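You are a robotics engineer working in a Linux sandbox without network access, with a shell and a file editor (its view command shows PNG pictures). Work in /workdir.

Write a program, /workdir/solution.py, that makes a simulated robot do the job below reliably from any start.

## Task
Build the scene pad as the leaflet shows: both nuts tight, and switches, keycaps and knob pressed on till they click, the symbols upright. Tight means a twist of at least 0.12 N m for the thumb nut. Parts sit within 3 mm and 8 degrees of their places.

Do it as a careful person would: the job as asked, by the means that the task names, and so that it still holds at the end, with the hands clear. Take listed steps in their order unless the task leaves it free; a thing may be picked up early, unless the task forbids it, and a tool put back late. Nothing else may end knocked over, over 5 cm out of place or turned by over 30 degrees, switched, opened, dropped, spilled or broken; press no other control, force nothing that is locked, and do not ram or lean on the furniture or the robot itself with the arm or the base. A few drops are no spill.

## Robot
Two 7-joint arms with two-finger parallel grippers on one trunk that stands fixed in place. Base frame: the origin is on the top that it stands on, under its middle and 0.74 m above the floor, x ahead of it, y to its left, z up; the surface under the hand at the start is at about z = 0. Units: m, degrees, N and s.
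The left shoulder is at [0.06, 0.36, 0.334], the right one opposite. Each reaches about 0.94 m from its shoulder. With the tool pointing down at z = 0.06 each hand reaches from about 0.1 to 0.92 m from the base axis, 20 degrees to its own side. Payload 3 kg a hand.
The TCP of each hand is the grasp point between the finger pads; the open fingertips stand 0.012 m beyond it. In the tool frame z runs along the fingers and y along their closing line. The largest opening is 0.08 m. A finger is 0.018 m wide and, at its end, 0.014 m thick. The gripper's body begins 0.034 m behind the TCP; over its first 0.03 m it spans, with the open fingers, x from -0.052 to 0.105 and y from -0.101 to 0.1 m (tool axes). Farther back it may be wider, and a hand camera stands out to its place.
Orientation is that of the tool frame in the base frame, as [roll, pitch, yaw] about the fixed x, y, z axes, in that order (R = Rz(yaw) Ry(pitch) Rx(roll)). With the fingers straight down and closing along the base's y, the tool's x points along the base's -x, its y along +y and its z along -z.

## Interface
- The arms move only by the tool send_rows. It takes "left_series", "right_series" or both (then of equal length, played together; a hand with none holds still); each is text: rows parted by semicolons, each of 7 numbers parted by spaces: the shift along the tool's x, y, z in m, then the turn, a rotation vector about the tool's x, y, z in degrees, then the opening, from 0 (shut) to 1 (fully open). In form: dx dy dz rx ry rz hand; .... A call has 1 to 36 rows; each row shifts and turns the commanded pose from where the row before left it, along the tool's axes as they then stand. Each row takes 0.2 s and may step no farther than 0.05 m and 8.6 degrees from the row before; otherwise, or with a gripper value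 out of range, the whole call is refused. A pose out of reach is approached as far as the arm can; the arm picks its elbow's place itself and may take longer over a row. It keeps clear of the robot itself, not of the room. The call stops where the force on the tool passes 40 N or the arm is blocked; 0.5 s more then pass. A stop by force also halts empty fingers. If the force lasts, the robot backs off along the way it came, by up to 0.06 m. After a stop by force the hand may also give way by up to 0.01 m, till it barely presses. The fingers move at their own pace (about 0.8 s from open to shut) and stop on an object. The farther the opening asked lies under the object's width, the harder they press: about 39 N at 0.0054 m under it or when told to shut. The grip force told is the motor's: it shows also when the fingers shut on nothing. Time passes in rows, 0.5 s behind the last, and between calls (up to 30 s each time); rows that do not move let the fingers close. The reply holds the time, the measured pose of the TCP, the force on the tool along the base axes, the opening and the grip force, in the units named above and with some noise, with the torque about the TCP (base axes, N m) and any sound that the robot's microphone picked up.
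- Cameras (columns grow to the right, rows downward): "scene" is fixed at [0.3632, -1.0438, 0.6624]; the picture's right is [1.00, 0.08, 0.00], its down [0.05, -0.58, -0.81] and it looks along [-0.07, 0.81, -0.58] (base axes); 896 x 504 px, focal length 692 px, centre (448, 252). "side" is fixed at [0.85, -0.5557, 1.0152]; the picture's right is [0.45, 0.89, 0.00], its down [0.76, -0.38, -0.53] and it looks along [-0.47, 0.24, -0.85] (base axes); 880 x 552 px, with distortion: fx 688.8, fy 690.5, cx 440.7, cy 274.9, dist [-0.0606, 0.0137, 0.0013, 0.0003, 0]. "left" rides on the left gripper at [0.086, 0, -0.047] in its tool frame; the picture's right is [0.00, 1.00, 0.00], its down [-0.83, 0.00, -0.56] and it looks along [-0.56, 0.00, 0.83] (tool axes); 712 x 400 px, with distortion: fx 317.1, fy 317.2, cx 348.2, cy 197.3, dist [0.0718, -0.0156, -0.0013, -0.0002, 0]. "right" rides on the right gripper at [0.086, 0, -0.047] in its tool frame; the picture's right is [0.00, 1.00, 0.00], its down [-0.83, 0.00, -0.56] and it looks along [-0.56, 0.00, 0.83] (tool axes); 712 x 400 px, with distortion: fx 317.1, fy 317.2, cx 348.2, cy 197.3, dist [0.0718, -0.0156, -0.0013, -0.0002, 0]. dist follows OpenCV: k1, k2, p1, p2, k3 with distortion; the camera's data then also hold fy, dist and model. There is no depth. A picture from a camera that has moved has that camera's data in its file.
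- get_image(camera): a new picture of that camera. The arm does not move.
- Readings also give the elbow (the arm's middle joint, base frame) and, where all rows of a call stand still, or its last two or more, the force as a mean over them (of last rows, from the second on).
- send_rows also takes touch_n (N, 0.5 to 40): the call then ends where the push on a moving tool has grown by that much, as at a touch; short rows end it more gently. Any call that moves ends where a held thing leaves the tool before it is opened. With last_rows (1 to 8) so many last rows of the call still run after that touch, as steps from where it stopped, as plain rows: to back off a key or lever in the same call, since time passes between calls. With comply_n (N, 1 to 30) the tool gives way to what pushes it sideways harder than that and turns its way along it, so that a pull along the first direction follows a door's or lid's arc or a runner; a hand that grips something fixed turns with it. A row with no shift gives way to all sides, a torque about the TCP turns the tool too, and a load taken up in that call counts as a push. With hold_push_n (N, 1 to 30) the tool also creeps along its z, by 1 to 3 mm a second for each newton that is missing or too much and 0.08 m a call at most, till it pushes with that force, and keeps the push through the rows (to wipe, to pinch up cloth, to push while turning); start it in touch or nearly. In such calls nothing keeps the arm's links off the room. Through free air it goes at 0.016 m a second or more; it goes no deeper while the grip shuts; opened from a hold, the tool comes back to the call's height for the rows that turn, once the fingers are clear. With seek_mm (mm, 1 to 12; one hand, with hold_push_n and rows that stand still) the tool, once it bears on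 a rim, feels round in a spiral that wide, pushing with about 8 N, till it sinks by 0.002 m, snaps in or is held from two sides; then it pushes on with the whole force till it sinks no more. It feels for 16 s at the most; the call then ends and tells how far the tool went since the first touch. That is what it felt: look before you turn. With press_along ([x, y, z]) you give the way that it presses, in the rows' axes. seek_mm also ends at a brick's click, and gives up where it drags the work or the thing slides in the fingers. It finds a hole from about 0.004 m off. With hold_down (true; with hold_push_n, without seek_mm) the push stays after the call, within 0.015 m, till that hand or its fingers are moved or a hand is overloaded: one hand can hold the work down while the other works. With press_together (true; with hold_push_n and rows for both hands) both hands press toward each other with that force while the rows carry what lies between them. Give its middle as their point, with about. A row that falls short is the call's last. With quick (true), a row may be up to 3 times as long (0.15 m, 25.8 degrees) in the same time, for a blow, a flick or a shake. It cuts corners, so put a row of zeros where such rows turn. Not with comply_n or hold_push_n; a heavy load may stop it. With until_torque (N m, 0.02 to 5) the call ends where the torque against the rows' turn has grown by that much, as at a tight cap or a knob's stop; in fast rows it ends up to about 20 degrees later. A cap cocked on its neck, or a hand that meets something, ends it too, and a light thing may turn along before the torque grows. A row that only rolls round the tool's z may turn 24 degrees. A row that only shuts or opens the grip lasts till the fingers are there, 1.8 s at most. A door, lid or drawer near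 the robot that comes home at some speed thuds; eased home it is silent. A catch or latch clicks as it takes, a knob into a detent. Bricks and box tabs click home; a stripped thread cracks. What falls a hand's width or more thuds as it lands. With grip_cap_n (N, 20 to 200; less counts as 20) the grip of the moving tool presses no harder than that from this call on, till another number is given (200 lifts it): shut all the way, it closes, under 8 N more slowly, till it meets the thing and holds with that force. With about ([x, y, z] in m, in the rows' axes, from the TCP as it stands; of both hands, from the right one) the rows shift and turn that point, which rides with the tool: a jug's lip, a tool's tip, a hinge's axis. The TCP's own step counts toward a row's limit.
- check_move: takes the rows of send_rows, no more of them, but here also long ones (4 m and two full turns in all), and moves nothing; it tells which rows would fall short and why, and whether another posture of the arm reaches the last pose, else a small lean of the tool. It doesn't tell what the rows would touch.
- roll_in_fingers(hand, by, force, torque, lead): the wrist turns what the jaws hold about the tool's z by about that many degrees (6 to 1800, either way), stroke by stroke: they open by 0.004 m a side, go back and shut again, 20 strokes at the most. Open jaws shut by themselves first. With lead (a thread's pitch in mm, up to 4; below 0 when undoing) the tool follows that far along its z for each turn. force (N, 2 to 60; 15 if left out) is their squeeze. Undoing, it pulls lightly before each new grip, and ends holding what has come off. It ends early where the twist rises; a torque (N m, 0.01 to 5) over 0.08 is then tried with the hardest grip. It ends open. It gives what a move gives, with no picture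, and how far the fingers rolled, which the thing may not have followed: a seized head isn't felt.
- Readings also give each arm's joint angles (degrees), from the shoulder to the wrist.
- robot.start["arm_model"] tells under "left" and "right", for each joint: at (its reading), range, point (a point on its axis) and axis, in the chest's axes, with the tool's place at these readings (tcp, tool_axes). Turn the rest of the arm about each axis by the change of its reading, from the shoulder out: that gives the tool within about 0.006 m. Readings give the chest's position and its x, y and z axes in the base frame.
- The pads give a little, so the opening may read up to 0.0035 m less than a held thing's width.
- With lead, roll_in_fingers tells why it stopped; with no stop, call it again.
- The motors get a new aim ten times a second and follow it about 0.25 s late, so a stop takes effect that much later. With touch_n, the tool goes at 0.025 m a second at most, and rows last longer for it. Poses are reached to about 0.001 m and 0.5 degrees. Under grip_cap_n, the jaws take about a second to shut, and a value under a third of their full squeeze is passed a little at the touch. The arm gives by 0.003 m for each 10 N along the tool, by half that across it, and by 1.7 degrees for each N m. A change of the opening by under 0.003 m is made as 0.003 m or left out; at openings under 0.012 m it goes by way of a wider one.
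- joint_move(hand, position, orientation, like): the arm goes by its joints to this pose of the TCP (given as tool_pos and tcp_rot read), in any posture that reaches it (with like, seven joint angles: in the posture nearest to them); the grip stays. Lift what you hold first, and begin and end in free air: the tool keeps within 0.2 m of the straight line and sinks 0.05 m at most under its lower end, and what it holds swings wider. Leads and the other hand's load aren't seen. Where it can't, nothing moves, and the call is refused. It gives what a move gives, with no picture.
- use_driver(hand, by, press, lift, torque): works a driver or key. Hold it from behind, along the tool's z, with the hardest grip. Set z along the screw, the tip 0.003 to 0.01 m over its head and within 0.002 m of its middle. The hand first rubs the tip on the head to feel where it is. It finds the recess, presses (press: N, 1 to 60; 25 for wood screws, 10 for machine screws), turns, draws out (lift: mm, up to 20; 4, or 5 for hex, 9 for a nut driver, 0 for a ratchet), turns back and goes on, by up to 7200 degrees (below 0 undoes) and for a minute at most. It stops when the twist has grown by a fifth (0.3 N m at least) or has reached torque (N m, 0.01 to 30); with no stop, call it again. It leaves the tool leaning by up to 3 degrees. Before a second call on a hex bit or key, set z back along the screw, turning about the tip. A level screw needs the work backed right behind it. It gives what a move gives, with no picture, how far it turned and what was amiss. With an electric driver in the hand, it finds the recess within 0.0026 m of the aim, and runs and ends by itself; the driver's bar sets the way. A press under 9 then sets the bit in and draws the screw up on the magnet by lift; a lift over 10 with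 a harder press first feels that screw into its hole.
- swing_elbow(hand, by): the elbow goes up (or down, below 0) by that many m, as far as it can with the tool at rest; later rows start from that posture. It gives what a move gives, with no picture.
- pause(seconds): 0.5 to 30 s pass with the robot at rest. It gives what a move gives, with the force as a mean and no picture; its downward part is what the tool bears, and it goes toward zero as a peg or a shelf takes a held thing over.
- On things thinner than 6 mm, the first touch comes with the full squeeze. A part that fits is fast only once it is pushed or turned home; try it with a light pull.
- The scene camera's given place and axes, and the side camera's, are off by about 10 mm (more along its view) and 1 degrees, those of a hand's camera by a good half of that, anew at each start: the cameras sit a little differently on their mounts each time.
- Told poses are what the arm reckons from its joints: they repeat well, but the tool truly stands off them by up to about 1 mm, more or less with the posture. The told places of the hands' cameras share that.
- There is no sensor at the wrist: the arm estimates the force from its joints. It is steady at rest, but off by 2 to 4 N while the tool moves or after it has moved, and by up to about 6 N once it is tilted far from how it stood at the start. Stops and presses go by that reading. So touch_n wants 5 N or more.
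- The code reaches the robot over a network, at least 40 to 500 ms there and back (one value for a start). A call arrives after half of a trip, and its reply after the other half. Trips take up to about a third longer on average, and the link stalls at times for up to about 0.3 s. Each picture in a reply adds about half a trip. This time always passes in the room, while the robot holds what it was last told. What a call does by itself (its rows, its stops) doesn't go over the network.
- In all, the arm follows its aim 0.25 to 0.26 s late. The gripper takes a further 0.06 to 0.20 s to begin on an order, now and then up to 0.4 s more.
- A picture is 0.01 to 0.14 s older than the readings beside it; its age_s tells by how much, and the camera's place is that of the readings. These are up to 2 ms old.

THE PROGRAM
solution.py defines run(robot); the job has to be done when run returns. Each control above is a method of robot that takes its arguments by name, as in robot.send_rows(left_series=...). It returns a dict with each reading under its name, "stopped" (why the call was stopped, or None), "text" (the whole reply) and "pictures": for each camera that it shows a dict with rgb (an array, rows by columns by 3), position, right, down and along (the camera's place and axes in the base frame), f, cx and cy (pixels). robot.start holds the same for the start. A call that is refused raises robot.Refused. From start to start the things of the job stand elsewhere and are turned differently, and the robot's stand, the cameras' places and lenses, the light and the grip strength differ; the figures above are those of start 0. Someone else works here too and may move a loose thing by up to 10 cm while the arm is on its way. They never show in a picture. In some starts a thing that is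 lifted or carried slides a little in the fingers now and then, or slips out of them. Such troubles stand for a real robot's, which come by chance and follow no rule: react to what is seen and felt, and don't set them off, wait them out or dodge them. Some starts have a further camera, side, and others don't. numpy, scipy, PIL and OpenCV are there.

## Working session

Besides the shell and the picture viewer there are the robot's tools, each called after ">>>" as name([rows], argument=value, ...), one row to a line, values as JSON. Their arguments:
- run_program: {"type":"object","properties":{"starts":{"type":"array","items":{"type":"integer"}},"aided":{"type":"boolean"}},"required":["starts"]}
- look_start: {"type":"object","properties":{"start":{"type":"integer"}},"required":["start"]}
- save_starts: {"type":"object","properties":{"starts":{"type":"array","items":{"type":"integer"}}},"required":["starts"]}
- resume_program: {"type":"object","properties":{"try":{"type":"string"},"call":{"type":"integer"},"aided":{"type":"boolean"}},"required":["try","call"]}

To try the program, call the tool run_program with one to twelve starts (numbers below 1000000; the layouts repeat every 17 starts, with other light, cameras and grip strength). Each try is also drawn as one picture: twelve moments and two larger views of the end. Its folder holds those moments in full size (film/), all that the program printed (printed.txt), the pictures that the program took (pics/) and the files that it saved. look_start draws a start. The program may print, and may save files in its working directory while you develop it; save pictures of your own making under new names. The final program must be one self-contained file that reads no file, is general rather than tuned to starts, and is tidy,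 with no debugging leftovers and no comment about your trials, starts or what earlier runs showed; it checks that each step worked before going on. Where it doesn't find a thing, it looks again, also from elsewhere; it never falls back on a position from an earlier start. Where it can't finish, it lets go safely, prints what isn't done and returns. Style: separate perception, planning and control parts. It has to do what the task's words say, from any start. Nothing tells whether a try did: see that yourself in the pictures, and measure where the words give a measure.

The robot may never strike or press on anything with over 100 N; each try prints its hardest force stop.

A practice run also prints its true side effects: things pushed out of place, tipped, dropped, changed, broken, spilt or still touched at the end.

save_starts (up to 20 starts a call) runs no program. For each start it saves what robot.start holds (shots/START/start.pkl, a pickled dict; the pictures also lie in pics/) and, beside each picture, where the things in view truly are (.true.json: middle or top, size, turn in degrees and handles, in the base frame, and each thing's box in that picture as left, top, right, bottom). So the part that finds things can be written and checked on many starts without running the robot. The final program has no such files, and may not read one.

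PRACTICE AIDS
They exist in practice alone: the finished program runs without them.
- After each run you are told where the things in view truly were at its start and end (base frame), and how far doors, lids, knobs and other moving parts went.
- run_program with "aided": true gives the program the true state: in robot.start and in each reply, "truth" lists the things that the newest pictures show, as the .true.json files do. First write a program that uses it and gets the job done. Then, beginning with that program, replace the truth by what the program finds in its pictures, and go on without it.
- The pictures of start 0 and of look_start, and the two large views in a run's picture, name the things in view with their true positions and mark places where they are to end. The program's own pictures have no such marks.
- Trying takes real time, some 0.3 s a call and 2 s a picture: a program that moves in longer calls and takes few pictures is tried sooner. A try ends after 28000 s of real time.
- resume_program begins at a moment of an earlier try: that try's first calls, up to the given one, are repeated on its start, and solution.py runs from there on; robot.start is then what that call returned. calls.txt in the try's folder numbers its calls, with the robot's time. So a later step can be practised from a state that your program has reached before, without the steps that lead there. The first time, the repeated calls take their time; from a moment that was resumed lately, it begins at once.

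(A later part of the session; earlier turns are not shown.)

```bash
cd /workdir; ls; wc -l src/*.py dev/*; cat build.py
```

```text
build.py
dev
pics
runs
shots
solution.py
src
start0
tmp
   120 src/a_head.py
   225 src/b_sight.py
   153 src/c_shapes.py
   169 src/c_spot.py
   121 src/c_watch.py
   110 src/d_kin.py
   153 src/e_room.py
   185 src/f_grasp.py
   171 src/g_hand.py
   381 src/h_job.py
    46 dev/base0.py
     0 dev/base4.pkl
    54 dev/cal1.py
    42 dev/cal2.py
    30 dev/cal3.py
     1 dev/cal4.pkl
    40 dev/cal4.py
     0 dev/cal9.pkl
   141 dev/core0.py
     8 dev/ed.py
    67 dev/geo.py
    27 dev/kin0.py
     3 dev/lg.sh
    20 dev/lib.py
    12 dev/mont.py
     6 dev/rooms.pkl
    40 dev/show.py
    29 dev/t_blob.py
    16 dev/t_cal.py
    31 dev/t_fit.py
    24 dev/t_kin.py
    17 dev/t_leaf.py
    21 dev/t_plan.py
    27 dev/t_probe.py
    27 dev/t_reach.py
    13 dev/t_room.py
    26 dev/t_spot.py
    28 dev/t_why.py
    11 dev/truth.py
    38 dev/x1.py
    18 dev/x10.py
    32 dev/x2.py
    14 dev/x3.py
    11 dev/x4.py
    22 dev/x5.py
    22 dev/x6.py
    20 dev/x7.py
    24 dev/x8.py
    52 dev/x9.py
   156 dev/x_hand.py
    88 dev/x_log.py
    17 dev/y1.py
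    36 dev/y2.py
    29 dev/y3.py
  3174 total
import glob, sys
files = sorted(glob.glob('/workdir/src/*.py')) + ['/workdir/dev/' + a for a in sys.argv[1:]]
text = ''.join(open(f).read() for f in files)
compile(text, 'solution.py', 'exec')
open('/workdir/solution.py', 'w').write(text)
print(len(text.splitlines()), 'lines')
```

```bash
cd /workdir; cat src/a_head.py src/h_job.py
```

```text
"""Builds the scene pad with two arms, guided by the hand cameras.

The file has five parts: the product and rigid motions, perception, planning, control, and the job.
Lengths are in m and angles in degrees; poses are 4x4 matrices in the base frame unless named otherwise.
"""
import copy
import itertools
from collections import namedtuple
from functools import cached_property, partial

import cv2
import numpy as np
from numpy.linalg import inv, norm
from scipy.ndimage import gaussian_filter1d
from scipy.spatial import ConvexHull
from scipy.spatial.distance import cdist
from scipy.spatial.transform import Rotation

MM = 1e-3
SIDES = ("left", "right")

# ======================================================================================================
# The product. Pad frame: origin on the table under the base's middle, x to the right and y to the back
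# as the leaflet's view from above shows it (the orange stripe is at the front).
# ======================================================================================================

DECK_Z = 14 * MM
BOARD_THICK = 1.6 * MM
PLATE_THICK = 5 * MM
PLATE_Z = DECK_Z + BOARD_THICK + PLATE_THICK
SHEET = (160 * MM, 58 * MM)                                 # length and width of both board and plate
STUDS = [(-70 * MM, 12 * MM), (70 * MM, 12 * MM)]
STUD_TOP = 34 * MM
SHAFT = (38 * MM, 0.0)
SHAFT_TOP = 37 * MM
KEYS = {
    "record": (-42 * MM, 17.5 * MM), "play": (-18 * MM, 17.5 * MM), "pause": (6 * MM, 17.5 * MM),
    "stop": (-42 * MM, -17.5 * MM), "plus": (-18 * MM, -17.5 * MM), "minus": (6 * MM, -17.5 * MM),
}
SWITCH_Z = PLATE_Z - 5 * MM                                 # underside of a switch that is home
LEAFLET_WIDTH, LEAFLET_HEIGHT, LEAFLET_LEAN, LEAFLET_DEPTH = 0.42, 0.265, 0.134, 0.193


# ======================================================================================================
# Rigid motions
# ======================================================================================================

def frame(position=(0.0, 0.0, 0.0), rotation=np.eye(3)):
    pose = np.eye(4)
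    pose[:3, :3], pose[:3, 3] = rotation, position
    return pose


def shift(x=0.0, y=0.0, z=0.0):
    return frame((x, y, z))


def turn(axis, degrees):
    """Rotation about "x", "y" or "z"; an array of angles gives an array of poses."""
    angle = np.radians(degrees)
    i, j = {"x": (1, 2), "y": (2, 0), "z": (0, 1)}[axis]
    pose = np.tile(np.eye(4), np.shape(angle) + (1, 1))
    pose[..., i, i] = pose[..., j, j] = np.cos(angle)
    pose[..., j, i], pose[..., i, j] = np.sin(angle), -np.sin(angle)
    return pose


def level(x, y, z=0.0, yaw=0.0):
    return shift(x, y, z) @ turn("z", yaw)


def twist(step):
    """The pose of a shift and a rotation vector, as six numbers."""
    return frame(step[:3], cv2.Rodrigues(np.radians(np.asarray(step[3:6], float)))[0])


def untwist(pose):
    return np.r_[pose[:3, 3], Rotation.from_matrix(pose[:3, :3]).as_rotvec(degrees=True)]


def blend(a, b, share):
    return a @ twist(share * untwist(inv(a) @ b))


def apply(pose, points):
    return np.asarray(points) @ pose[:3, :3].T + pose[:3, 3]


def place_of(pose):
    return pose[:3, 3]


def yaw_of(pose):
    return np.degrees(np.arctan2(pose[1, 0], pose[0, 0]))


def tilt_of(pose):
    return np.degrees(np.arccos(min(1.0, abs(pose[2, 2]))))


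def apart(a, b):
    """Level distance between two poses."""
    return norm(a[:2, 3] - b[:2, 3])


def raised(pose, height):
    return shift(z=height) @ pose


def wrap(degrees, period=360):
    return (degrees + period / 2) % period - period / 2


def unit(vectors):
    return vectors / (norm(vectors, axis=-1, keepdims=True) + 1e-12)


DOWN = turn("y", 180)                                       # fingers down, the camera looking along +x
FINGERTIP = 12.4 * MM                                       # how far the fingers reach beyond the TCP
FULL_OPENING = 0.08


# ======================================================================================================
# The job
# ======================================================================================================

THREAD_PITCH = 0.8 * MM
NUDGES = np.array([(0, 0), (0, 0), (1, 0), (-1, 0), (0, 1), (0, -1), (2, 0), (-2, 0), (1, 1), (-1, -1), (1, -1), (-1, 1)]) * 0.5 * MM
NUT_TRAVEL = 4.6 * MM


class Job:
    def __init__(self, robot):
        self.link = Link(robot)
        self.arms = [Arm(self.link, side) for side in SIDES]            # the one at work comes first
        self.room = Room(list(self.arms))
        self.dice = np.random.default_rng(0)
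        self.bench = self.planner = None
        self.setbacks = 0

    @property
    def arm(self):
        return self.arms[0]

    # ---- getting about -------------------------------------------------------------------------------

    def lift_clear(self):
        clear = hovering(self.arm.kind, self.arm.aim)
        if clear[2, 3] > self.arm.aim[2, 3] + 5 * MM:
            self.arm.move(clear, 0.015)

    def park(self):
        self.lift_clear()
        self.arm.travel(self.room, PERCH, self.dice)

    def go(self, arm, q):
        if arm is not self.arm:
            self.park()
            self.arms.reverse()
        self.lift_clear()
        arm.travel(self.room, q, self.dice)

    def go_over(self, arm, kind, tool):
        self.room.clutter = None
        q, _ = self.room.posture(arm, hovering(kind, tool), tool, arm.load)
        if q is None:
            raise Setback(f"the place of the {kind.name} is out of reach")
        self.go(arm, q)

    # ---- looking -------------------------------------------------------------------------------------

    def picture(self, arm):
        view = arm.look()
        view.hide_balls(self.room.in_the_way(arm, arm.q), 2 * MM)
        if self.bench:
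            view.hide(leaflet_corners(self.bench.leaflet), 8)
        return view

    def look(self):
        view = self.picture(self.arm)
        self.bench.note(view)
        return view

    def look_at(self, point, distance):
        outlook = self.planner.outlook(self.arms, point, distance)
        if outlook:
            self.go(*outlook)
            return self.look()

    def get_bearings(self):
        """Finds the leaflet and the base from high up."""
        for arm in self.arms:
            arm.rise(0.06)
        views = []
        for roll in (0, 50, -50, 0):
            for arm in sorted(self.arms, key=lambda arm: -arm.pose[0, 3]):
                arm.travel(self.room, PERCH + roll * np.eye(7)[6], self.dice)
            views += [self.picture(arm) for arm in self.arms]
            leaflet, base = find_leaflet_and_base(views)
            if leaflet is not None and base is not None:
                break
        else:
            raise Setback("the base or the leaflet wasn't found")
        for arm in self.arms:
            arm.travel(self.room, PERCH, self.dice)
        self.room.furnish(leaflet, base[:3, 1])
        self.bench = Bench(leaflet, base)
        self.planner = Planner(self.room, self.bench)
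        for view in views:
            self.bench.note_sheets(view.without(leaflet_corners(leaflet)))

    def calibrate(self, arm):
        """Learns from the bare base how the camera sits on the hand."""
        views = []
        for q in self.planner.calibration_postures(arm):
            self.go(arm, q)
            views.append(self.picture(arm))
            if len(views) == 1 and not self.bench.track_pad(views, wide=True):
                raise Setback("the base wasn't seen again")
        found = camera_fix_and_base(views, self.bench.pad)
        if found is None:
            raise Setback(f"the views of the {arm.side} camera don't agree")
        arm.camera_fix, self.bench.pad = found
        self.feel_deck(arm)
        for view in views:
            view.fix = arm.camera_fix
            self.bench.note(view)

    def feel_deck(self, arm):
        """Touches the base, and so learns how high over the fingertips the camera is."""
        touching = self.planner.easiest(arm, [self.bench.pad @ level(0, 0, DECK_Z, yaw) @ TIPS_TO_TOOL for yaw in (0, 180)])
        self.go_over(arm, NUT, touching)
        arm.grip(0)
        arm.move(raised(touching, 8 * MM), 0.02)
        if arm.touch(touching[2, 3] - 5 * MM):
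            view = self.picture(arm)
            base = settle(base_edges, [view], self.bench.pad, (3 * MM, 3 * MM, 3 * MM, 0.2, 0.2, 1), (12, 8, 5, 3, 2, 1.5))
            error = (inv(base.pose) @ view.tool @ shift(z=FINGERTIP))[2, 3] - DECK_Z
            if base.support > 0.5 and abs(error) < 2.5 * MM:
                arm.camera_fix = inv(MOUNT) @ shift(z=-error) @ MOUNT @ arm.camera_fix
        self.lift_clear()
        arm.grip(0.04)

    def examine(self, kind, lead):
        """The pose of the part that was seen at the lead, from a close look, or None."""
        view = self.look_at(place_of(lead), 0.24 if kind.name in SHEET_COLOURS else 0.16)
        leads = [pose for pose in self.bench.leads(kind) if apart(pose, lead) < 0.03]
        if view and leads:
            sighting = discover(kind, view, min(leads, key=partial(apart, lead)))
            if sighting.support > 0.45:
                return sighting.pose

    def find(self, kind):
        """The pose of a loose part of this kind; searches the table outward from the pad if none is known."""
        for _ in range(2):
            doubted = []
            while True:
                leads = [lead for lead in self.bench.leads(kind) if all(apart(lead, other) > 0.015 for other in doubted)]
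                if leads:
                    part = self.examine(kind, leads[0])
                    if part is not None:
                        return part
                    doubted.append(leads[0])
                elif len(self.bench.unseen):
                    self.look_at(self.bench.next_to_search(), 0.32)
                else:
                    break
            self.bench.search_anew()
        raise Setback(f"no {kind.name} was found")

    def see_again(self, kind, part):
        sighting = locate(kind, self.look(), part)
        if sighting.support < 0.4:
            raise Setback(f"the {kind.name} isn't where it was")
        return sighting.pose

    def watch_hold(self, view):
        """Measures the held part in the fingers and returns the view without it."""
        arm = self.arm
        spreads = (2 * MM, 2 * MM, 1 * MM, 2, 2, 2) if arm.kind.name in SHEET_COLOURS else (MM, MM, 0.2 * MM, 0.2, 0.2, 1)
        sighting = settle(arm.kind.edges, [view], view.tool @ arm.held, spreads)
        arm.held = inv(view.tool) @ sighting.pose
        return view.without(box_corners(sighting.pose, arm.kind.size, MM))

    def watch_pad(self, earlier=()):
        view = self.picture(self.arm)
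        if self.arm.kind:
            view = self.watch_hold(view)
        if not self.bench.track_pad([*earlier, view]) and not self.bench.track_pad([view], wide=True):
            raise Setback("the pad wasn't seen")
        return view

    # ---- taking and putting down ---------------------------------------------------------------------

    def take(self, kind, part, plan):
        arm, sheet = plan.arm, kind.name in SHEET_COLOURS
        self.go_over(arm, kind, part @ plan.grip)
        arm.grip(opening_for(kind, plan.grip))
        part = self.see_again(kind, part)
        arm.move(raised(part @ plan.grip, 0.026 if kind is BOARD else 0.018), 0.02)
        part = self.see_again(kind, part)
        tool = part @ plan.grip
        arm.steer(raised(tool, 0.016), 0.8 * MM)
        over_table = lowest_tip(plan.grip)
        if sheet:
            if arm.touch(tool[2, 3]) and arm.pose[2, 3] > tool[2, 3] + 2 * MM:
                raise Setback(f"the fingers met something at the {kind.name}")
        else:
            arm.touch(tool[2, 3] - over_table - 3 * MM)
            error = arm.pose[2, 3] + over_table - tool[2, 3]
            if error > 3 * MM:
                raise Setback(f"the fingers met something at the {kind.name}")
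            part = raised(part, error)
            arm.rise(over_table + 0.3 * MM)
        arm.grip(0)
        if not -5 * MM < arm.gap - kind.width < 0.4 * kind.size[0]:
            arm.grip(opening_for(kind, plan.grip))
            raise Setback(f"the fingers missed the {kind.name}")
        arm.kind, arm.held = kind, inv(arm.pose) @ part
        if not sheet:
            arm.held[1, 3] = 0.0
        self.bench.taken(kind, part)
        arm.rise(0.012, 4 * MM)
        self.lift_clear()
        self.watch_hold(self.picture(arm))

    def release(self, margin=5.5 * MM):
        arm = self.arm
        opening, arm.kind = arm.kind.width + margin, None
        arm.grip(opening)

    def set_down(self, goal):
        """Puts the held part on the table."""
        arm, kind = self.arm, self.arm.kind
        tool = goal @ inv(arm.held)
        self.go_over(arm, kind, tool)
        arm.move(raised(tool, 0.02), 0.02)
        arm.touch(tool[2, 3] - 3 * MM)
        part = arm.pose @ arm.held
        self.release(0.012)
        self.bench.laid_down(kind, part)
        self.lift_clear()

    def put_aside(self):
        arm = self.arm
        self.lift_clear()
        plans = self.planner.aside(arm.kind, [Plan(0, arm, inv(arm.held), None)])
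        if not plans:
            raise Setback(f"there is no room to put the {arm.kind.name} down")
        self.set_down(plans[0].goal)

    # ---- fitting -------------------------------------------------------------------------------------

    def insert(self, seat, goal):
        """Lowers the held part into its seat as far as it goes lightly."""
        arm, sheet = self.arm, seat.kind.name in SHEET_COLOURS

        def over_seat(height):
            return raised(self.bench.pad @ goal @ inv(arm.held), height)

        self.go_over(arm, seat.kind, over_seat(0))
        overview = self.watch_pad()
        arm.move(over_seat(seat.entry + 0.015), 0.02)
        arm.move(over_seat(seat.entry + 3 * MM), 4 * MM)
        drift = np.zeros(3)
        for nudge in NUDGES:
            for _ in range(2):
                self.watch_pad([overview] if sheet else [])
                target, before = frame(-drift) @ over_seat(seat.entry + 3 * MM) @ shift(*nudge), arm.aim
                arm.steer(target, lever=0.1 if sheet else 0.01)
                if norm(place_of(arm.aim) - place_of(before)) < 1.5 * MM:
                    break
            home, start = over_seat(0)[2, 3], arm.pose
            arm.touch(home - 1 * MM)
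            if arm.pose[2, 3] - home < seat.entered:
                return
            drift = np.clip(tips_of(arm.pose) - tips_of(start), -0.5 * MM, 0.5 * MM) * [1, 1, 0]
            arm.rise(start[2, 3] - arm.pose[2, 3], 4 * MM)
        raise Setback(f"the {seat.label} didn't go in")

    def screw_tight(self):
        """Turns the nut between the fingers down its stud, stroke by stroke, till it resists."""
        arm = self.arm
        self.room.clutter = None
        (first, last), centre = self.room.free_roll(arm), arm.aim
        roll = turned = stops = 0
        while turned < 2 * 360 * NUT_TRAVEL / THREAD_PITCH and stops < 3:
            arm.grip(NUT.width + 5 * MM)
            arm.roll(first - roll, 24)
            arm.move(raised(centre, -min(NUT_TRAVEL, THREAD_PITCH * turned / 360)) @ turn("z", first))
            arm.grip(0)
            if abs(arm.gap - NUT.width) > 3 * MM:
                raise Setback("the nut isn't between the fingers")
            stroke, stride = (min(30, last - first), 2) if stops else (last - first, 24)
            ran, angle = arm.roll(stroke, stride, THREAD_PITCH, until_torque=0.24)
            roll, turned, stops = first + angle, turned + angle, 0 if ran else stops + 1
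        if stops < 3:
            raise Setback("the nut didn't get tight")

    def press_top(self, seat):
        """Presses a part that stands in its seat with the shut fingers, till it clicks."""
        arm = self.arm
        top = self.bench.pad @ seat.pose @ shift(z=seat.kind.size[2])
        top = top @ turn("z", round(yaw_of(inv(top) @ arm.pose @ DOWN) / 180) * 180) @ TIPS_TO_TOOL
        arm.rise(top[2, 3] + 0.012 - arm.pose[2, 3], 5 * MM)
        arm.grip(0)
        arm.steer(raised(top, 0.009), 0.6 * MM)
        arm.touch(top[2, 3] - MM)
        clicked, height = arm.press(37)
        return clicked, height - top[2, 3]

    def fasten(self, seat):
        """Makes the part, which the fingers hold in its seat, fast; the fingers let go of it in any case."""
        arm, kind = self.arm, seat.kind
        clicked = False
        try:
            if kind.name in SHEET_COLOURS:
                arm.press(9)
            elif kind is NUT:
                self.screw_tight()
            elif kind is not SWITCH:
                clicked = arm.press(37)[0]
        finally:
            self.release(0.012 if kind.name in SHEET_COLOURS else 5.5 * MM)
        if not clicked and kind.name not in ("board", "plate", "nut"):
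            self.press_top(seat)

    def is_home(self, seat):
        self.lift_clear()
        self.arm.grip(0.06)
        view = self.picture(self.arm)
        self.bench.track_pad([view.without(box_corners(self.bench.pad @ seat.pose, seat.kind.size, MM))])
        sighting = settle(seat.edges, [view], self.bench.pad @ seat.pose, (0.2 * MM, 0.2 * MM, 2 * MM, 1, 1, 2))
        return True

    def fetch(self, seat):
        """Takes a part for the seat, by way of a free spot if it lies awkwardly. Returns its goal in the pad."""
        kind = seat.kind
        for detours_left in (2, 1, 0):
            part = self.find(kind)
            direct = self.planner.to_seat(self.arms, part, seat)
            cost = direct[0].cost if direct else np.inf
            detours = self.planner.out_of_corner(self.arms, kind, part) if cost > EASY and detours_left else []
            if detours and detours[0].cost < cost - 15:
                plan = self.choose(detours)
                self.take(kind, part, plan)
                self.set_down(plan.goal)
            elif direct:
                plan = self.choose(direct)
                self.take(kind, part, plan)
                return plan.goal
            else:
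                break
        raise Setback(f"the {kind.name} is out of reach")

    def choose(self, plans):
        """The easiest plan, or after setbacks one of the next."""
        fair = [plan for plan in plans if plan.cost < plans[0].cost + 40]
        return fair[self.setbacks % len(fair)]

    def mount(self, seat):
        goal = self.fetch(seat)
        self.insert(seat, goal)
        self.fasten(seat)
        self.is_home(seat)
        self.bench.mounted.append(seat)

    def recover(self):
        arm = self.arm
        if arm.kind and arm.gap < arm.kind.width - 5 * MM:
            arm.kind = None
        if arm.kind:
            self.put_aside()
        self.lift_clear()

    def persist(self, action, *arguments, tries=3):
        for self.setbacks in range(tries):
            try:
                if self.setbacks:
                    self.recover()
                return action(*arguments)
            except Setback as setback:
                print(f"setback: {setback}")
                last = setback
        raise last

    def build(self):
        self.get_bearings()
        for arm in list(self.arms):
            self.persist(self.calibrate, arm)
        for seat in SEATS:
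            self.persist(self.mount, seat)


def run(robot):
    job = Job(robot)
    try:
        job.build()
    except Setback as setback:
        print(f"stopped: {setback}")
    job.park()
```

```bash
cd /workdir; python build.py show.py x_log.py; cat src/b_sight.py src/c_shapes.py
```

```text
1916 lines


# ======================================================================================================
# Perception: pictures, and models of edges that are fitted to them
# ======================================================================================================

class View:
    """One picture with its lens, the told pose of its camera and the correction of that pose."""

    def __init__(self, picture, fix=np.eye(4), tool=None):
        self.rgb = picture["rgb"].astype(np.float32)
        axes = np.column_stack([picture["right"], picture["down"], picture["along"]])
        self.told = frame(picture["position"], Rotation.from_matrix(axes).as_matrix())
        self.fix, self.tool = fix, tool
        self.lens = np.array([[picture["f"], 0, picture["cx"]], [0, picture.get("fy", picture["f"]), picture["cy"]],
                              [0, 0, 1]], float)
        self.distortion = np.array(picture.get("dist", np.zeros(5)), float)
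        self.hidden = np.zeros(self.rgb.shape[:2], np.uint8)

    @property
    def camera(self):
        return self.told @ self.fix

    def pixels(self, points):
        """Pixels of points given in the camera's frame."""
        x, y = np.moveaxis(points[..., :2] / np.maximum(points[..., 2:], MM), -1, 0)
        k1, k2, p1, p2, k3 = self.distortion
        r2 = np.minimum(x * x + y * y, 2.5)
        gain = 1 + r2 * (k1 + r2 * (k2 + r2 * k3))
        bent = np.stack([x * gain + 2 * p1 * x * y + p2 * (r2 + 2 * x * x),
                         y * gain + p1 * (r2 + 2 * y * y) + 2 * p2 * x * y], -1)
        return bent * np.diag(self.lens)[:2] + self.lens[:2, 2]

    def project(self, points):
        return self.pixels(apply(inv(self.camera), points))

    def sample(self, pixels, image=None):
        pixels = pixels.astype(np.float32)
        return cv2.remap(self.rgb if image is None else image, pixels[..., 0], pixels[..., 1], cv2.INTER_LINEAR,
                         borderMode=cv2.BORDER_REPLICATE)

    def shows(self, pixels, margin=4):
        size = np.array(self.hidden.shape[::-1])
        inside = ((pixels > margin) & (pixels < size - 1 - margin)).all(-1)
        u, v = np.moveaxis(np.clip(pixels, 0, size - 1).astype(int), -1, 0)
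        return inside & (self.hidden[v, u] == 0)

    def hide(self, corners, margin=3):
        """Marks what a convex body, given in the base frame, covers."""
        hull = cv2.convexHull(np.round(np.clip(self.project(corners), -5000, 5000)).astype(np.int32))
        cv2.fillConvexPoly(self.hidden, hull, 1)
        cv2.polylines(self.hidden, [hull], True, 1, 2 * margin)

    def without(self, *bodies):
        view = copy.copy(self)
        view.hidden = self.hidden.copy()
        for corners in bodies:
            view.hide(corners)
        return view

    @cached_property
    def rays(self):
        """Directions, in the camera's frame, of every fourth pixel each way."""
        height, width = self.hidden.shape
        pixels = np.stack(np.meshgrid(np.arange(1.5, width, 4), np.arange(1.5, height, 4)), -1)
        flat = cv2.undistortPoints(pixels.reshape(-1, 1, 2), self.lens, self.distortion).reshape(pixels.shape)
        return unit(np.dstack([flat, np.ones(flat.shape[:2])]))

    def hide_balls(self, balls, margin):
        middles, radii = apply(inv(self.camera), balls[:, :3]), balls[:, 3] + margin
        distances = norm(middles, axis=1)
        outside = distances > radii
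        covered = self.rays @ unit(middles[outside]).T > np.sqrt(1 - (radii / distances)[outside] ** 2)
        self.hidden |= cv2.resize(covered.any(-1).astype(np.uint8), self.hidden.shape[::-1])

    def plan(self, image, points):
        """The image's values at points of the room, and zero where the view doesn't show them."""
        local = apply(inv(self.camera), points)
        pixels = self.pixels(local)
        shown = self.shows(pixels) & (local[..., 2] > 0.02)
        return self.sample(pixels, image) * shown.reshape(shown.shape + (1,) * (image.ndim - 2))

    @cached_property
    def tints(self):
        """For each pixel, against the table's grey: how much lighter, redder than green and yellower than blue."""
        small = self.rgb[2::4, 2::4]
        rays = self.rays @ self.camera[:3, :3].T
        spots = place_of(self.camera) + rays * (self.camera[2, 3] / np.maximum(-rays[..., 2:], 1e-3))
        grey = (np.ptp(small, axis=2) < 0.25 * small.mean(2)) & (small.mean(2) > 55) & (self.hidden[2::4, 2::4] == 0)
        near = grey & (np.abs(spots[..., :2] - (0.25, 0)) < (0.2, 0.4)).all(-1)
        table = np.median(small[near if near.sum() > 300 else grey if grey.any() else ...].reshape(-1, 3), 0)
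        mix = np.array([[1 / 3, 1 / 3, 1 / 3], [1, -1, 0], [0.5, 0.5, -1]])
        return (np.log((self.rgb + 15) / (table + 15)) @ mix.T).astype(np.float32)


# Points on edges, the edges' directions, points on their inner side, and the colour direction in which the
# inner side exceeds the outer.
Edges = namedtuple("Edges", "at along inner hue")

LIGHT = np.ones(3) / 3
DARK = -LIGHT
RED, GREEN, BLUE = np.array([1, -0.5, -0.5]), np.array([-1, 1, 0]), np.array([-1, 0, 1])
ORANGE, YELLOW = -BLUE, np.array([0.5, 0.5, -1])


def join(*sets):
    return Edges(*(np.concatenate(column) for column in zip(*sets)))


def pick(edges, which):
    return Edges(*(column[which] for column in edges))


def moved(pose, edges):
    return Edges(apply(pose, edges.at), edges.along @ pose[:3, :3].T, apply(pose, edges.inner), edges.hue)


def rectangle(length, width, x=0.0, y=0.0, z=0.0):
    """Corners, counterclockwise; the measures are in mm as in all shapes below."""
    return (np.array([[-1, -1, 0], [1, -1, 0], [1, 1, 0], [-1, 1, 0]]) * [length / 2, width / 2, 0] + [x, y, z]) * MM


def square(side, x=0.0, y=0.0, z=0.0):
    return rectangle(side, side, x, y, z)


def circle(diameter, x=0.0, y=0.0, z=0.0, count=20):
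    angle = (np.arange(count) + 0.5) * 2 * np.pi / count
    return (np.c_[np.cos(angle), np.sin(angle), 0 * angle] * diameter / 2 / np.cos(np.pi / count) + [x, y, z]) * MM


def strokes(starts, ends, inner, hue, spacing):
    counts = np.maximum(1, np.round(norm(ends - starts, axis=1) / (spacing * MM))).astype(int)
    k = np.repeat(np.arange(len(starts)), counts)
    share = (np.arange(len(k)) - (np.cumsum(counts) - counts)[k] + 0.5) / counts[k]
    return Edges(starts[k] + share[:, None] * (ends - starts)[k], unit(ends - starts)[k],
                 np.broadcast_to(inner, starts.shape)[k], np.tile(np.array(hue, float), (len(k), 1)))


def outline(corners, hue, spacing, eye=None, inset=0.0):
    """Sides of a level polygon with its inside to the left; with an eye, only those that hide their wall."""
    starts, ends = corners, np.roll(corners, -1, 0)
    along = unit(ends - starts)
    left = np.cross([0, 0, 1.0], along)
    keep = np.ones(len(starts), bool) if eye is None else ((eye - starts) * left).sum(1) > 0
    return strokes((starts + inset * MM * along)[keep], (ends - inset * MM * along)[keep],
                   ((starts + ends) / 2 + MM * left)[keep], hue, spacing)


def silhouette(low, top, hue, spacing, eye, foot=True):
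    """Outline of the convex body between two level polygons, as the eye above it sees it."""
    next_low, next_top = np.roll(low, -1, 0), np.roll(top, -1, 0)
    seen = (np.cross(next_low - low, top - low) * (eye - low)).sum(1) > 0
    flank = seen != np.roll(seen, 1)
    return strokes(np.concatenate([low[seen & foot], top[~seen], low[flank]]),
                   np.concatenate([next_low[seen & foot], next_top[~seen], top[flank]]),
                   (low.mean(0) + top.mean(0)) / 2, hue, spacing)


def in_picture(view, edges):
    """Those of the edges (in the camera's frame) that the view shows, with their pixels and outward normals."""
    pixels = view.pixels(edges.at)
    normals = unit((view.pixels(edges.at + 0.1 * MM * edges.along) - pixels)[:, ::-1] * [1, -1])
    normals *= np.sign(((pixels - view.pixels(edges.inner)) * normals).sum(1))[:, None]
    shown = view.shows(pixels) & (edges.at[:, 2] > 0.02)
    return shown, pixels[shown], normals[shown]


def trace(view, pixels, normals, hues, reach):
    """Offset and strength of the steepest colour step along each normal."""
    if not len(pixels):
        return np.zeros(0), np.zeros(0)
    offsets = np.arange(-reach - 2, reach + 2.01, 0.25)
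    profile = np.einsum("nsc,nc->ns", view.sample(pixels[:, None] + offsets[:, None] * normals[:, None]), hues)
    slope = -4 * gaussian_filter1d(profile, 2.5, axis=1, order=1)[:, 7:-7]
    before, here, after = slope[:, :-2], slope[:, 1:-1], slope[:, 2:]
    peaks = np.where((here >= before) & (here > after), here, 0)
    best = (np.arange(len(pixels)), peaks.argmax(1))
    fine = 0.125 * (before - after)[best] / np.minimum((before - 2 * here + after)[best], -1e-6)
    return offsets[8:-8][best[1]] + np.clip(fine, -0.125, 0.125), peaks[best]


Fit = namedtuple("Fit", "values support count")
FAINT = 3.0                                                 # grey levels a pixel: weaker steps are no edges


def adjust(shape, views, in_camera, spreads, reaches):
    """Finds the values for which in_camera(view, values) lays the shape on the edges in the views.

    The values start at zero and are expected within their spreads; the search narrows through the reaches
    (pixels). The support is the share of the visible edge points that lie on an edge in the end.
    """
    spreads = np.asarray(spreads, float)
    values = np.zeros(len(spreads))
    for reach in reaches:
        misses, slopes, count = [], [], 0
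        for view in views:
            pose = in_camera(view, values * spreads)
            edges = shape(place_of(inv(pose)))
            shown, pixels, normals = in_picture(view, moved(pose, edges))
            offsets, strengths = trace(view, pixels, normals, edges.hue[shown], reach)
            found, count = strengths > FAINT, count + len(pixels)
            nudged = [view.pixels(apply(in_camera(view, (values + 1e-4 * step) * spreads), edges.at[shown][found]))
                      for step in np.eye(len(values))]
            slopes.append(((nudged - pixels[found]) * normals[found]).sum(-1).T / 1e-4)
            misses.append(-offsets[found])
        misses, slopes = np.concatenate(misses), np.concatenate(slopes)
        step = np.zeros(len(values))
        for _ in range(8):
            weights = 4 / (1 + ((misses + slopes @ step) / (0.15 * reach + 0.05)) ** 2)
            step = -np.linalg.solve(slopes.T @ (slopes * weights[:, None]) + np.eye(len(values)),
                                    slopes.T @ (weights * misses) + values)
        values += step
    return Fit(values * spreads, (np.abs(misses + slopes @ step) < 0.6).sum() / max(count, 1), count)


Sighting = namedtuple("Sighting", "pose support count")
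ON_TABLE = (3 * MM, 3 * MM, 0.7 * MM, 0.1, 0.1, 5)
ANYHOW = (3 * MM, 3 * MM, 3 * MM, 3, 3, 3)


def settle(shape, views, guess, spreads=ON_TABLE, reaches=(5, 4, 3, 2, 1.5)):
    """The pose near the guess at which the shape fits the views."""
    fit = adjust(shape, views, lambda view, step: inv(view.camera) @ guess @ twist(step), spreads, reaches)
    return Sighting(guess @ twist(fit.values), fit.support, fit.count)


# ------------------------------------------------------------------------------------------------------
# The things' edges as an eye sees them, in frames with the origin under each thing's middle
# ------------------------------------------------------------------------------------------------------

def base_edges(eye):
    return join(outline(rectangle(175.3, 75.7, z=7.4), DARK, 4, eye, 4),
                outline(rectangle(155.7, 43.9, z=14), LIGHT, 4, eye, 1),
                outline(rectangle(160.1, 4.3, y=-34.4, z=8.7), ORANGE, 4))


def covered_base_edges(eye):
    return join(outline(rectangle(175.3, 75.7, z=7.4), DARK, 4, eye, 4),
                outline(rectangle(160.1, 4.3, y=-34.4, z=8.7), ORANGE, 4))


def leaflet_corners(pose):
    half, depth = LEAFLET_WIDTH / 2, LEAFLET_DEPTH
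    return apply(pose, [(x, y, z) for x in (-half, half) for y, z in ((0, 0), (depth, 0), (LEAFLET_LEAN, LEAFLET_HEIGHT))])


def leaflet_edges(eye):
    face = leaflet_corners(np.eye(4))[[0, 3, 5, 2]]
    return strokes(face, np.roll(face, -1, 0), face.mean(0), LIGHT, 12)


def sheet_edges(thickness, hue, eye):
    edges = silhouette(rectangle(160, 58), rectangle(160, 58, z=thickness), hue, 4, eye)
    return pick(edges, (np.abs(edges.at[:, :2]) < np.array(SHEET) / 2 - 4 * MM).any(1))


def board_edges(eye):
    holes = [outline(circle(6, x / MM, y / MM, 1.6, 10)[::-1], GREEN, 3, eye) for x, y in STUDS]
    encoder = silhouette(square(12, 38, 0, 1.6), square(12, 38, 0, 8), -GREEN, 3, eye)
    return join(sheet_edges(1.6, GREEN, eye), encoder, *holes)


def plate_edges(eye):
    holes = [outline(square(14.1, x / MM, y / MM, 5)[::-1], ORANGE, 3, eye, 1.5) for x, y in KEYS.values()]
    holes += [outline(circle(5.5, x / MM, y / MM, 5, 10)[::-1], ORANGE, 3, eye) for x, y in STUDS]
    return join(sheet_edges(5, ORANGE, eye), outline(square(15.2, 38, 0, 5)[::-1], ORANGE, 3, eye, 1.5), *holes)


def nut_edges(eye):
    return join(silhouette(circle(17.35, z=2.2), circle(17.35, z=11), YELLOW, 3, eye),
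                outline(circle(5.5, z=11, count=10), DARK, 3))


def seated_nut_edges(eye):
    return join(silhouette(circle(17.35, z=2.2), circle(17.35, z=11), GREEN, 3, eye, False),
                outline(circle(5, z=12, count=10), BLUE, 3))


def switch_top_edges(eye):
    return join(outline(square(12.7, z=11.3), LIGHT, 1.5, inset=1), outline(square(6.7, z=11.5)[::-1], -RED, 1.5, eye, 0.6))


def switch_edges(eye):
    return join(switch_top_edges(eye), outline(square(15.6, z=4.9)[::-1], DARK, 1.5, eye, 1.5),
                outline(square(13.6, z=1.1)[::-1], LIGHT, 1.5, eye, 1.5))


def seated_switch_edges(eye):
    return join(switch_top_edges(eye), outline(square(15.6, z=5)[::-1], ORANGE, 1.5, eye, 1.5))


PLUS = np.array([(x * c - y * s, x * s + y * c, 10) for c, s in ((1, 0), (0, 1), (-1, 0), (0, -1))
                 for x, y in ((5, -1.5), (5, 1.5), (1.5, 1.5))]) * MM
# For each cap: the hue of its body against grey, the hue of its symbol against its body, and the symbol.
CAP_LOOKS = {
    "record": (RED, (0, 0.5, 0.5), [circle(8.8, z=10, count=16)]),
    "play": (GREEN, LIGHT, [np.array([(-3, -4.7, 10), (5.6, 0, 10), (-3, 4.7, 10)]) * MM]),
    "pause": (YELLOW, DARK, [rectangle(2.5, 8.6, x, z=10) for x in (-2.3, 2.3)]),
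    "stop": (DARK, LIGHT, [square(7.7, z=10)]),
    "plus": (BLUE, LIGHT, [PLUS]),
    "minus": (-GREEN / 2 + BLUE * 0.8, LIGHT, [rectangle(10, 3, z=10)]),
}


def symbol_edges(name, eye):
    _, ink, symbol = CAP_LOOKS[name]
    return join(*(outline(corners, ink, 1.3, inset=0.5) for corners in symbol))


def cap_edges(name, eye):
    return join(silhouette(square(17.6), square(15.2, z=9.4), CAP_LOOKS[name][0], 1.5, eye), symbol_edges(name, eye))


def knob_edges(eye, hue=DARK):
    return silhouette(circle(20), circle(20, z=16), hue, 3, eye)


# A kind of part: its edges, its width between the fingers, its box, the number of turns about its axis that
# leave it the same, and the places of the fingertips on it.
Kind = namedtuple("Kind", "name edges width size turns grips")


def small_kind(name, edges, width, height, turns, tips, sides=4):
    grips = [level(0, 0, tips * MM, yaw) for yaw in np.arange(sides) * 360 / sides]
    return Kind(name, edges, width * MM, np.array([width, width, height]) * MM, turns, grips)


BOARD = Kind("board", board_edges, 12 * MM, np.array([*SHEET, BOARD_THICK]), 1,
             [level(*SHAFT, 2.8 * MM, yaw) for yaw in (90, -90)])
PLATE = Kind("plate", plate_edges, SHEET[1], np.array([*SHEET, PLATE_THICK]), 1,
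             [level(0, 0, 0.5 * MM, yaw) @ shift(-22 * MM) for yaw in (0, 180)])
NUT = small_kind("nut", nut_edges, 17.4, 11, 12, 4.5, 12)
SWITCH = small_kind("switch", switch_edges, 15.6, 15, 4, 3)
KNOB = small_kind("knob", knob_edges, 20, 16, 12, 4, 12)
CAPS = {name: small_kind(name, partial(cap_edges, name), 18, 10, turns, 0.7)
        for name, turns in zip(KEYS, (4, 1, 2, 4, 4, 2))}
SHEET_COLOURS = {"board": "green", "plate": "orange"}

# A place in the pad: the part's edges and pose there, how high over it the part can first touch, and under
# which height it has found its way in.
Seat = namedtuple("Seat", "label kind edges pose entry entered")
SEATS = (
    [Seat("board", BOARD, board_edges, shift(z=DECK_Z), 20 * MM, 12 * MM),
     Seat("plate", PLATE, plate_edges, shift(z=PLATE_Z - PLATE_THICK), 18.4 * MM, 11 * MM)]
    + [Seat(f"{side} nut", NUT, seated_nut_edges, shift(*stud, PLATE_Z), 13.4 * MM, 7.5 * MM)
       for side, stud in zip(SIDES, STUDS)]
    + [Seat(f"{name} switch", SWITCH, seated_switch_edges, shift(*key, SWITCH_Z), 6 * MM, 3.6 * MM)
       for name, key in KEYS.items()]
    + [Seat(f"{name} cap", CAPS[name], partial(symbol_edges, name), shift(*key, 27.1 * MM), 4 * MM, 4 * MM)
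       for name, key in KEYS.items()]
    + [Seat("knob", KNOB, partial(knob_edges, hue=BLUE), shift(*SHAFT, 27 * MM), 10 * MM, 8 * MM)])


def unhidden(edges, eye, corners):
    """Those of the edges that no upright box with these corners hides from the eye."""
    ends = (np.array([corners.min(0), corners.max(0)])[:, None] - edges.at) / (eye - edges.at + 1e-9)
    return pick(edges, np.maximum(ends.min(0).max(1), 0) >= ends.max(0).min(1))


def built_edges(seats, eye):
    """The plate and the small parts on it, in the pad's frame."""
    shaft = box_corners(shift(*SHAFT), (6 * MM, 6 * MM, SHAFT_TOP))
    sets = []
    for seat in (seat for seat in seats[1:] if seat.kind is not NUT):
        edges = moved(seat.pose, seat.edges(eye - place_of(seat.pose)))
        if seat.kind is PLATE:                              # the base's stripe blurs the plate's front edge
            edges = unhidden(pick(edges, edges.at[:, 1] > MM - SHEET[1] / 2), eye, shaft)
        for other in seats[2:]:
            if other is not seat:
                edges = unhidden(edges, eye, box_corners(other.pose, other.kind.size, 0.3 * MM))
        sets.append(edges)
    return join(*sets)


def box_corners(pose, size, margin=0.0):
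    length, width, height = np.asarray(size) / MM + margin / MM * np.array([2, 2, 1])
    return apply(pose, np.r_[rectangle(length, width), rectangle(length, width, z=height)])
```

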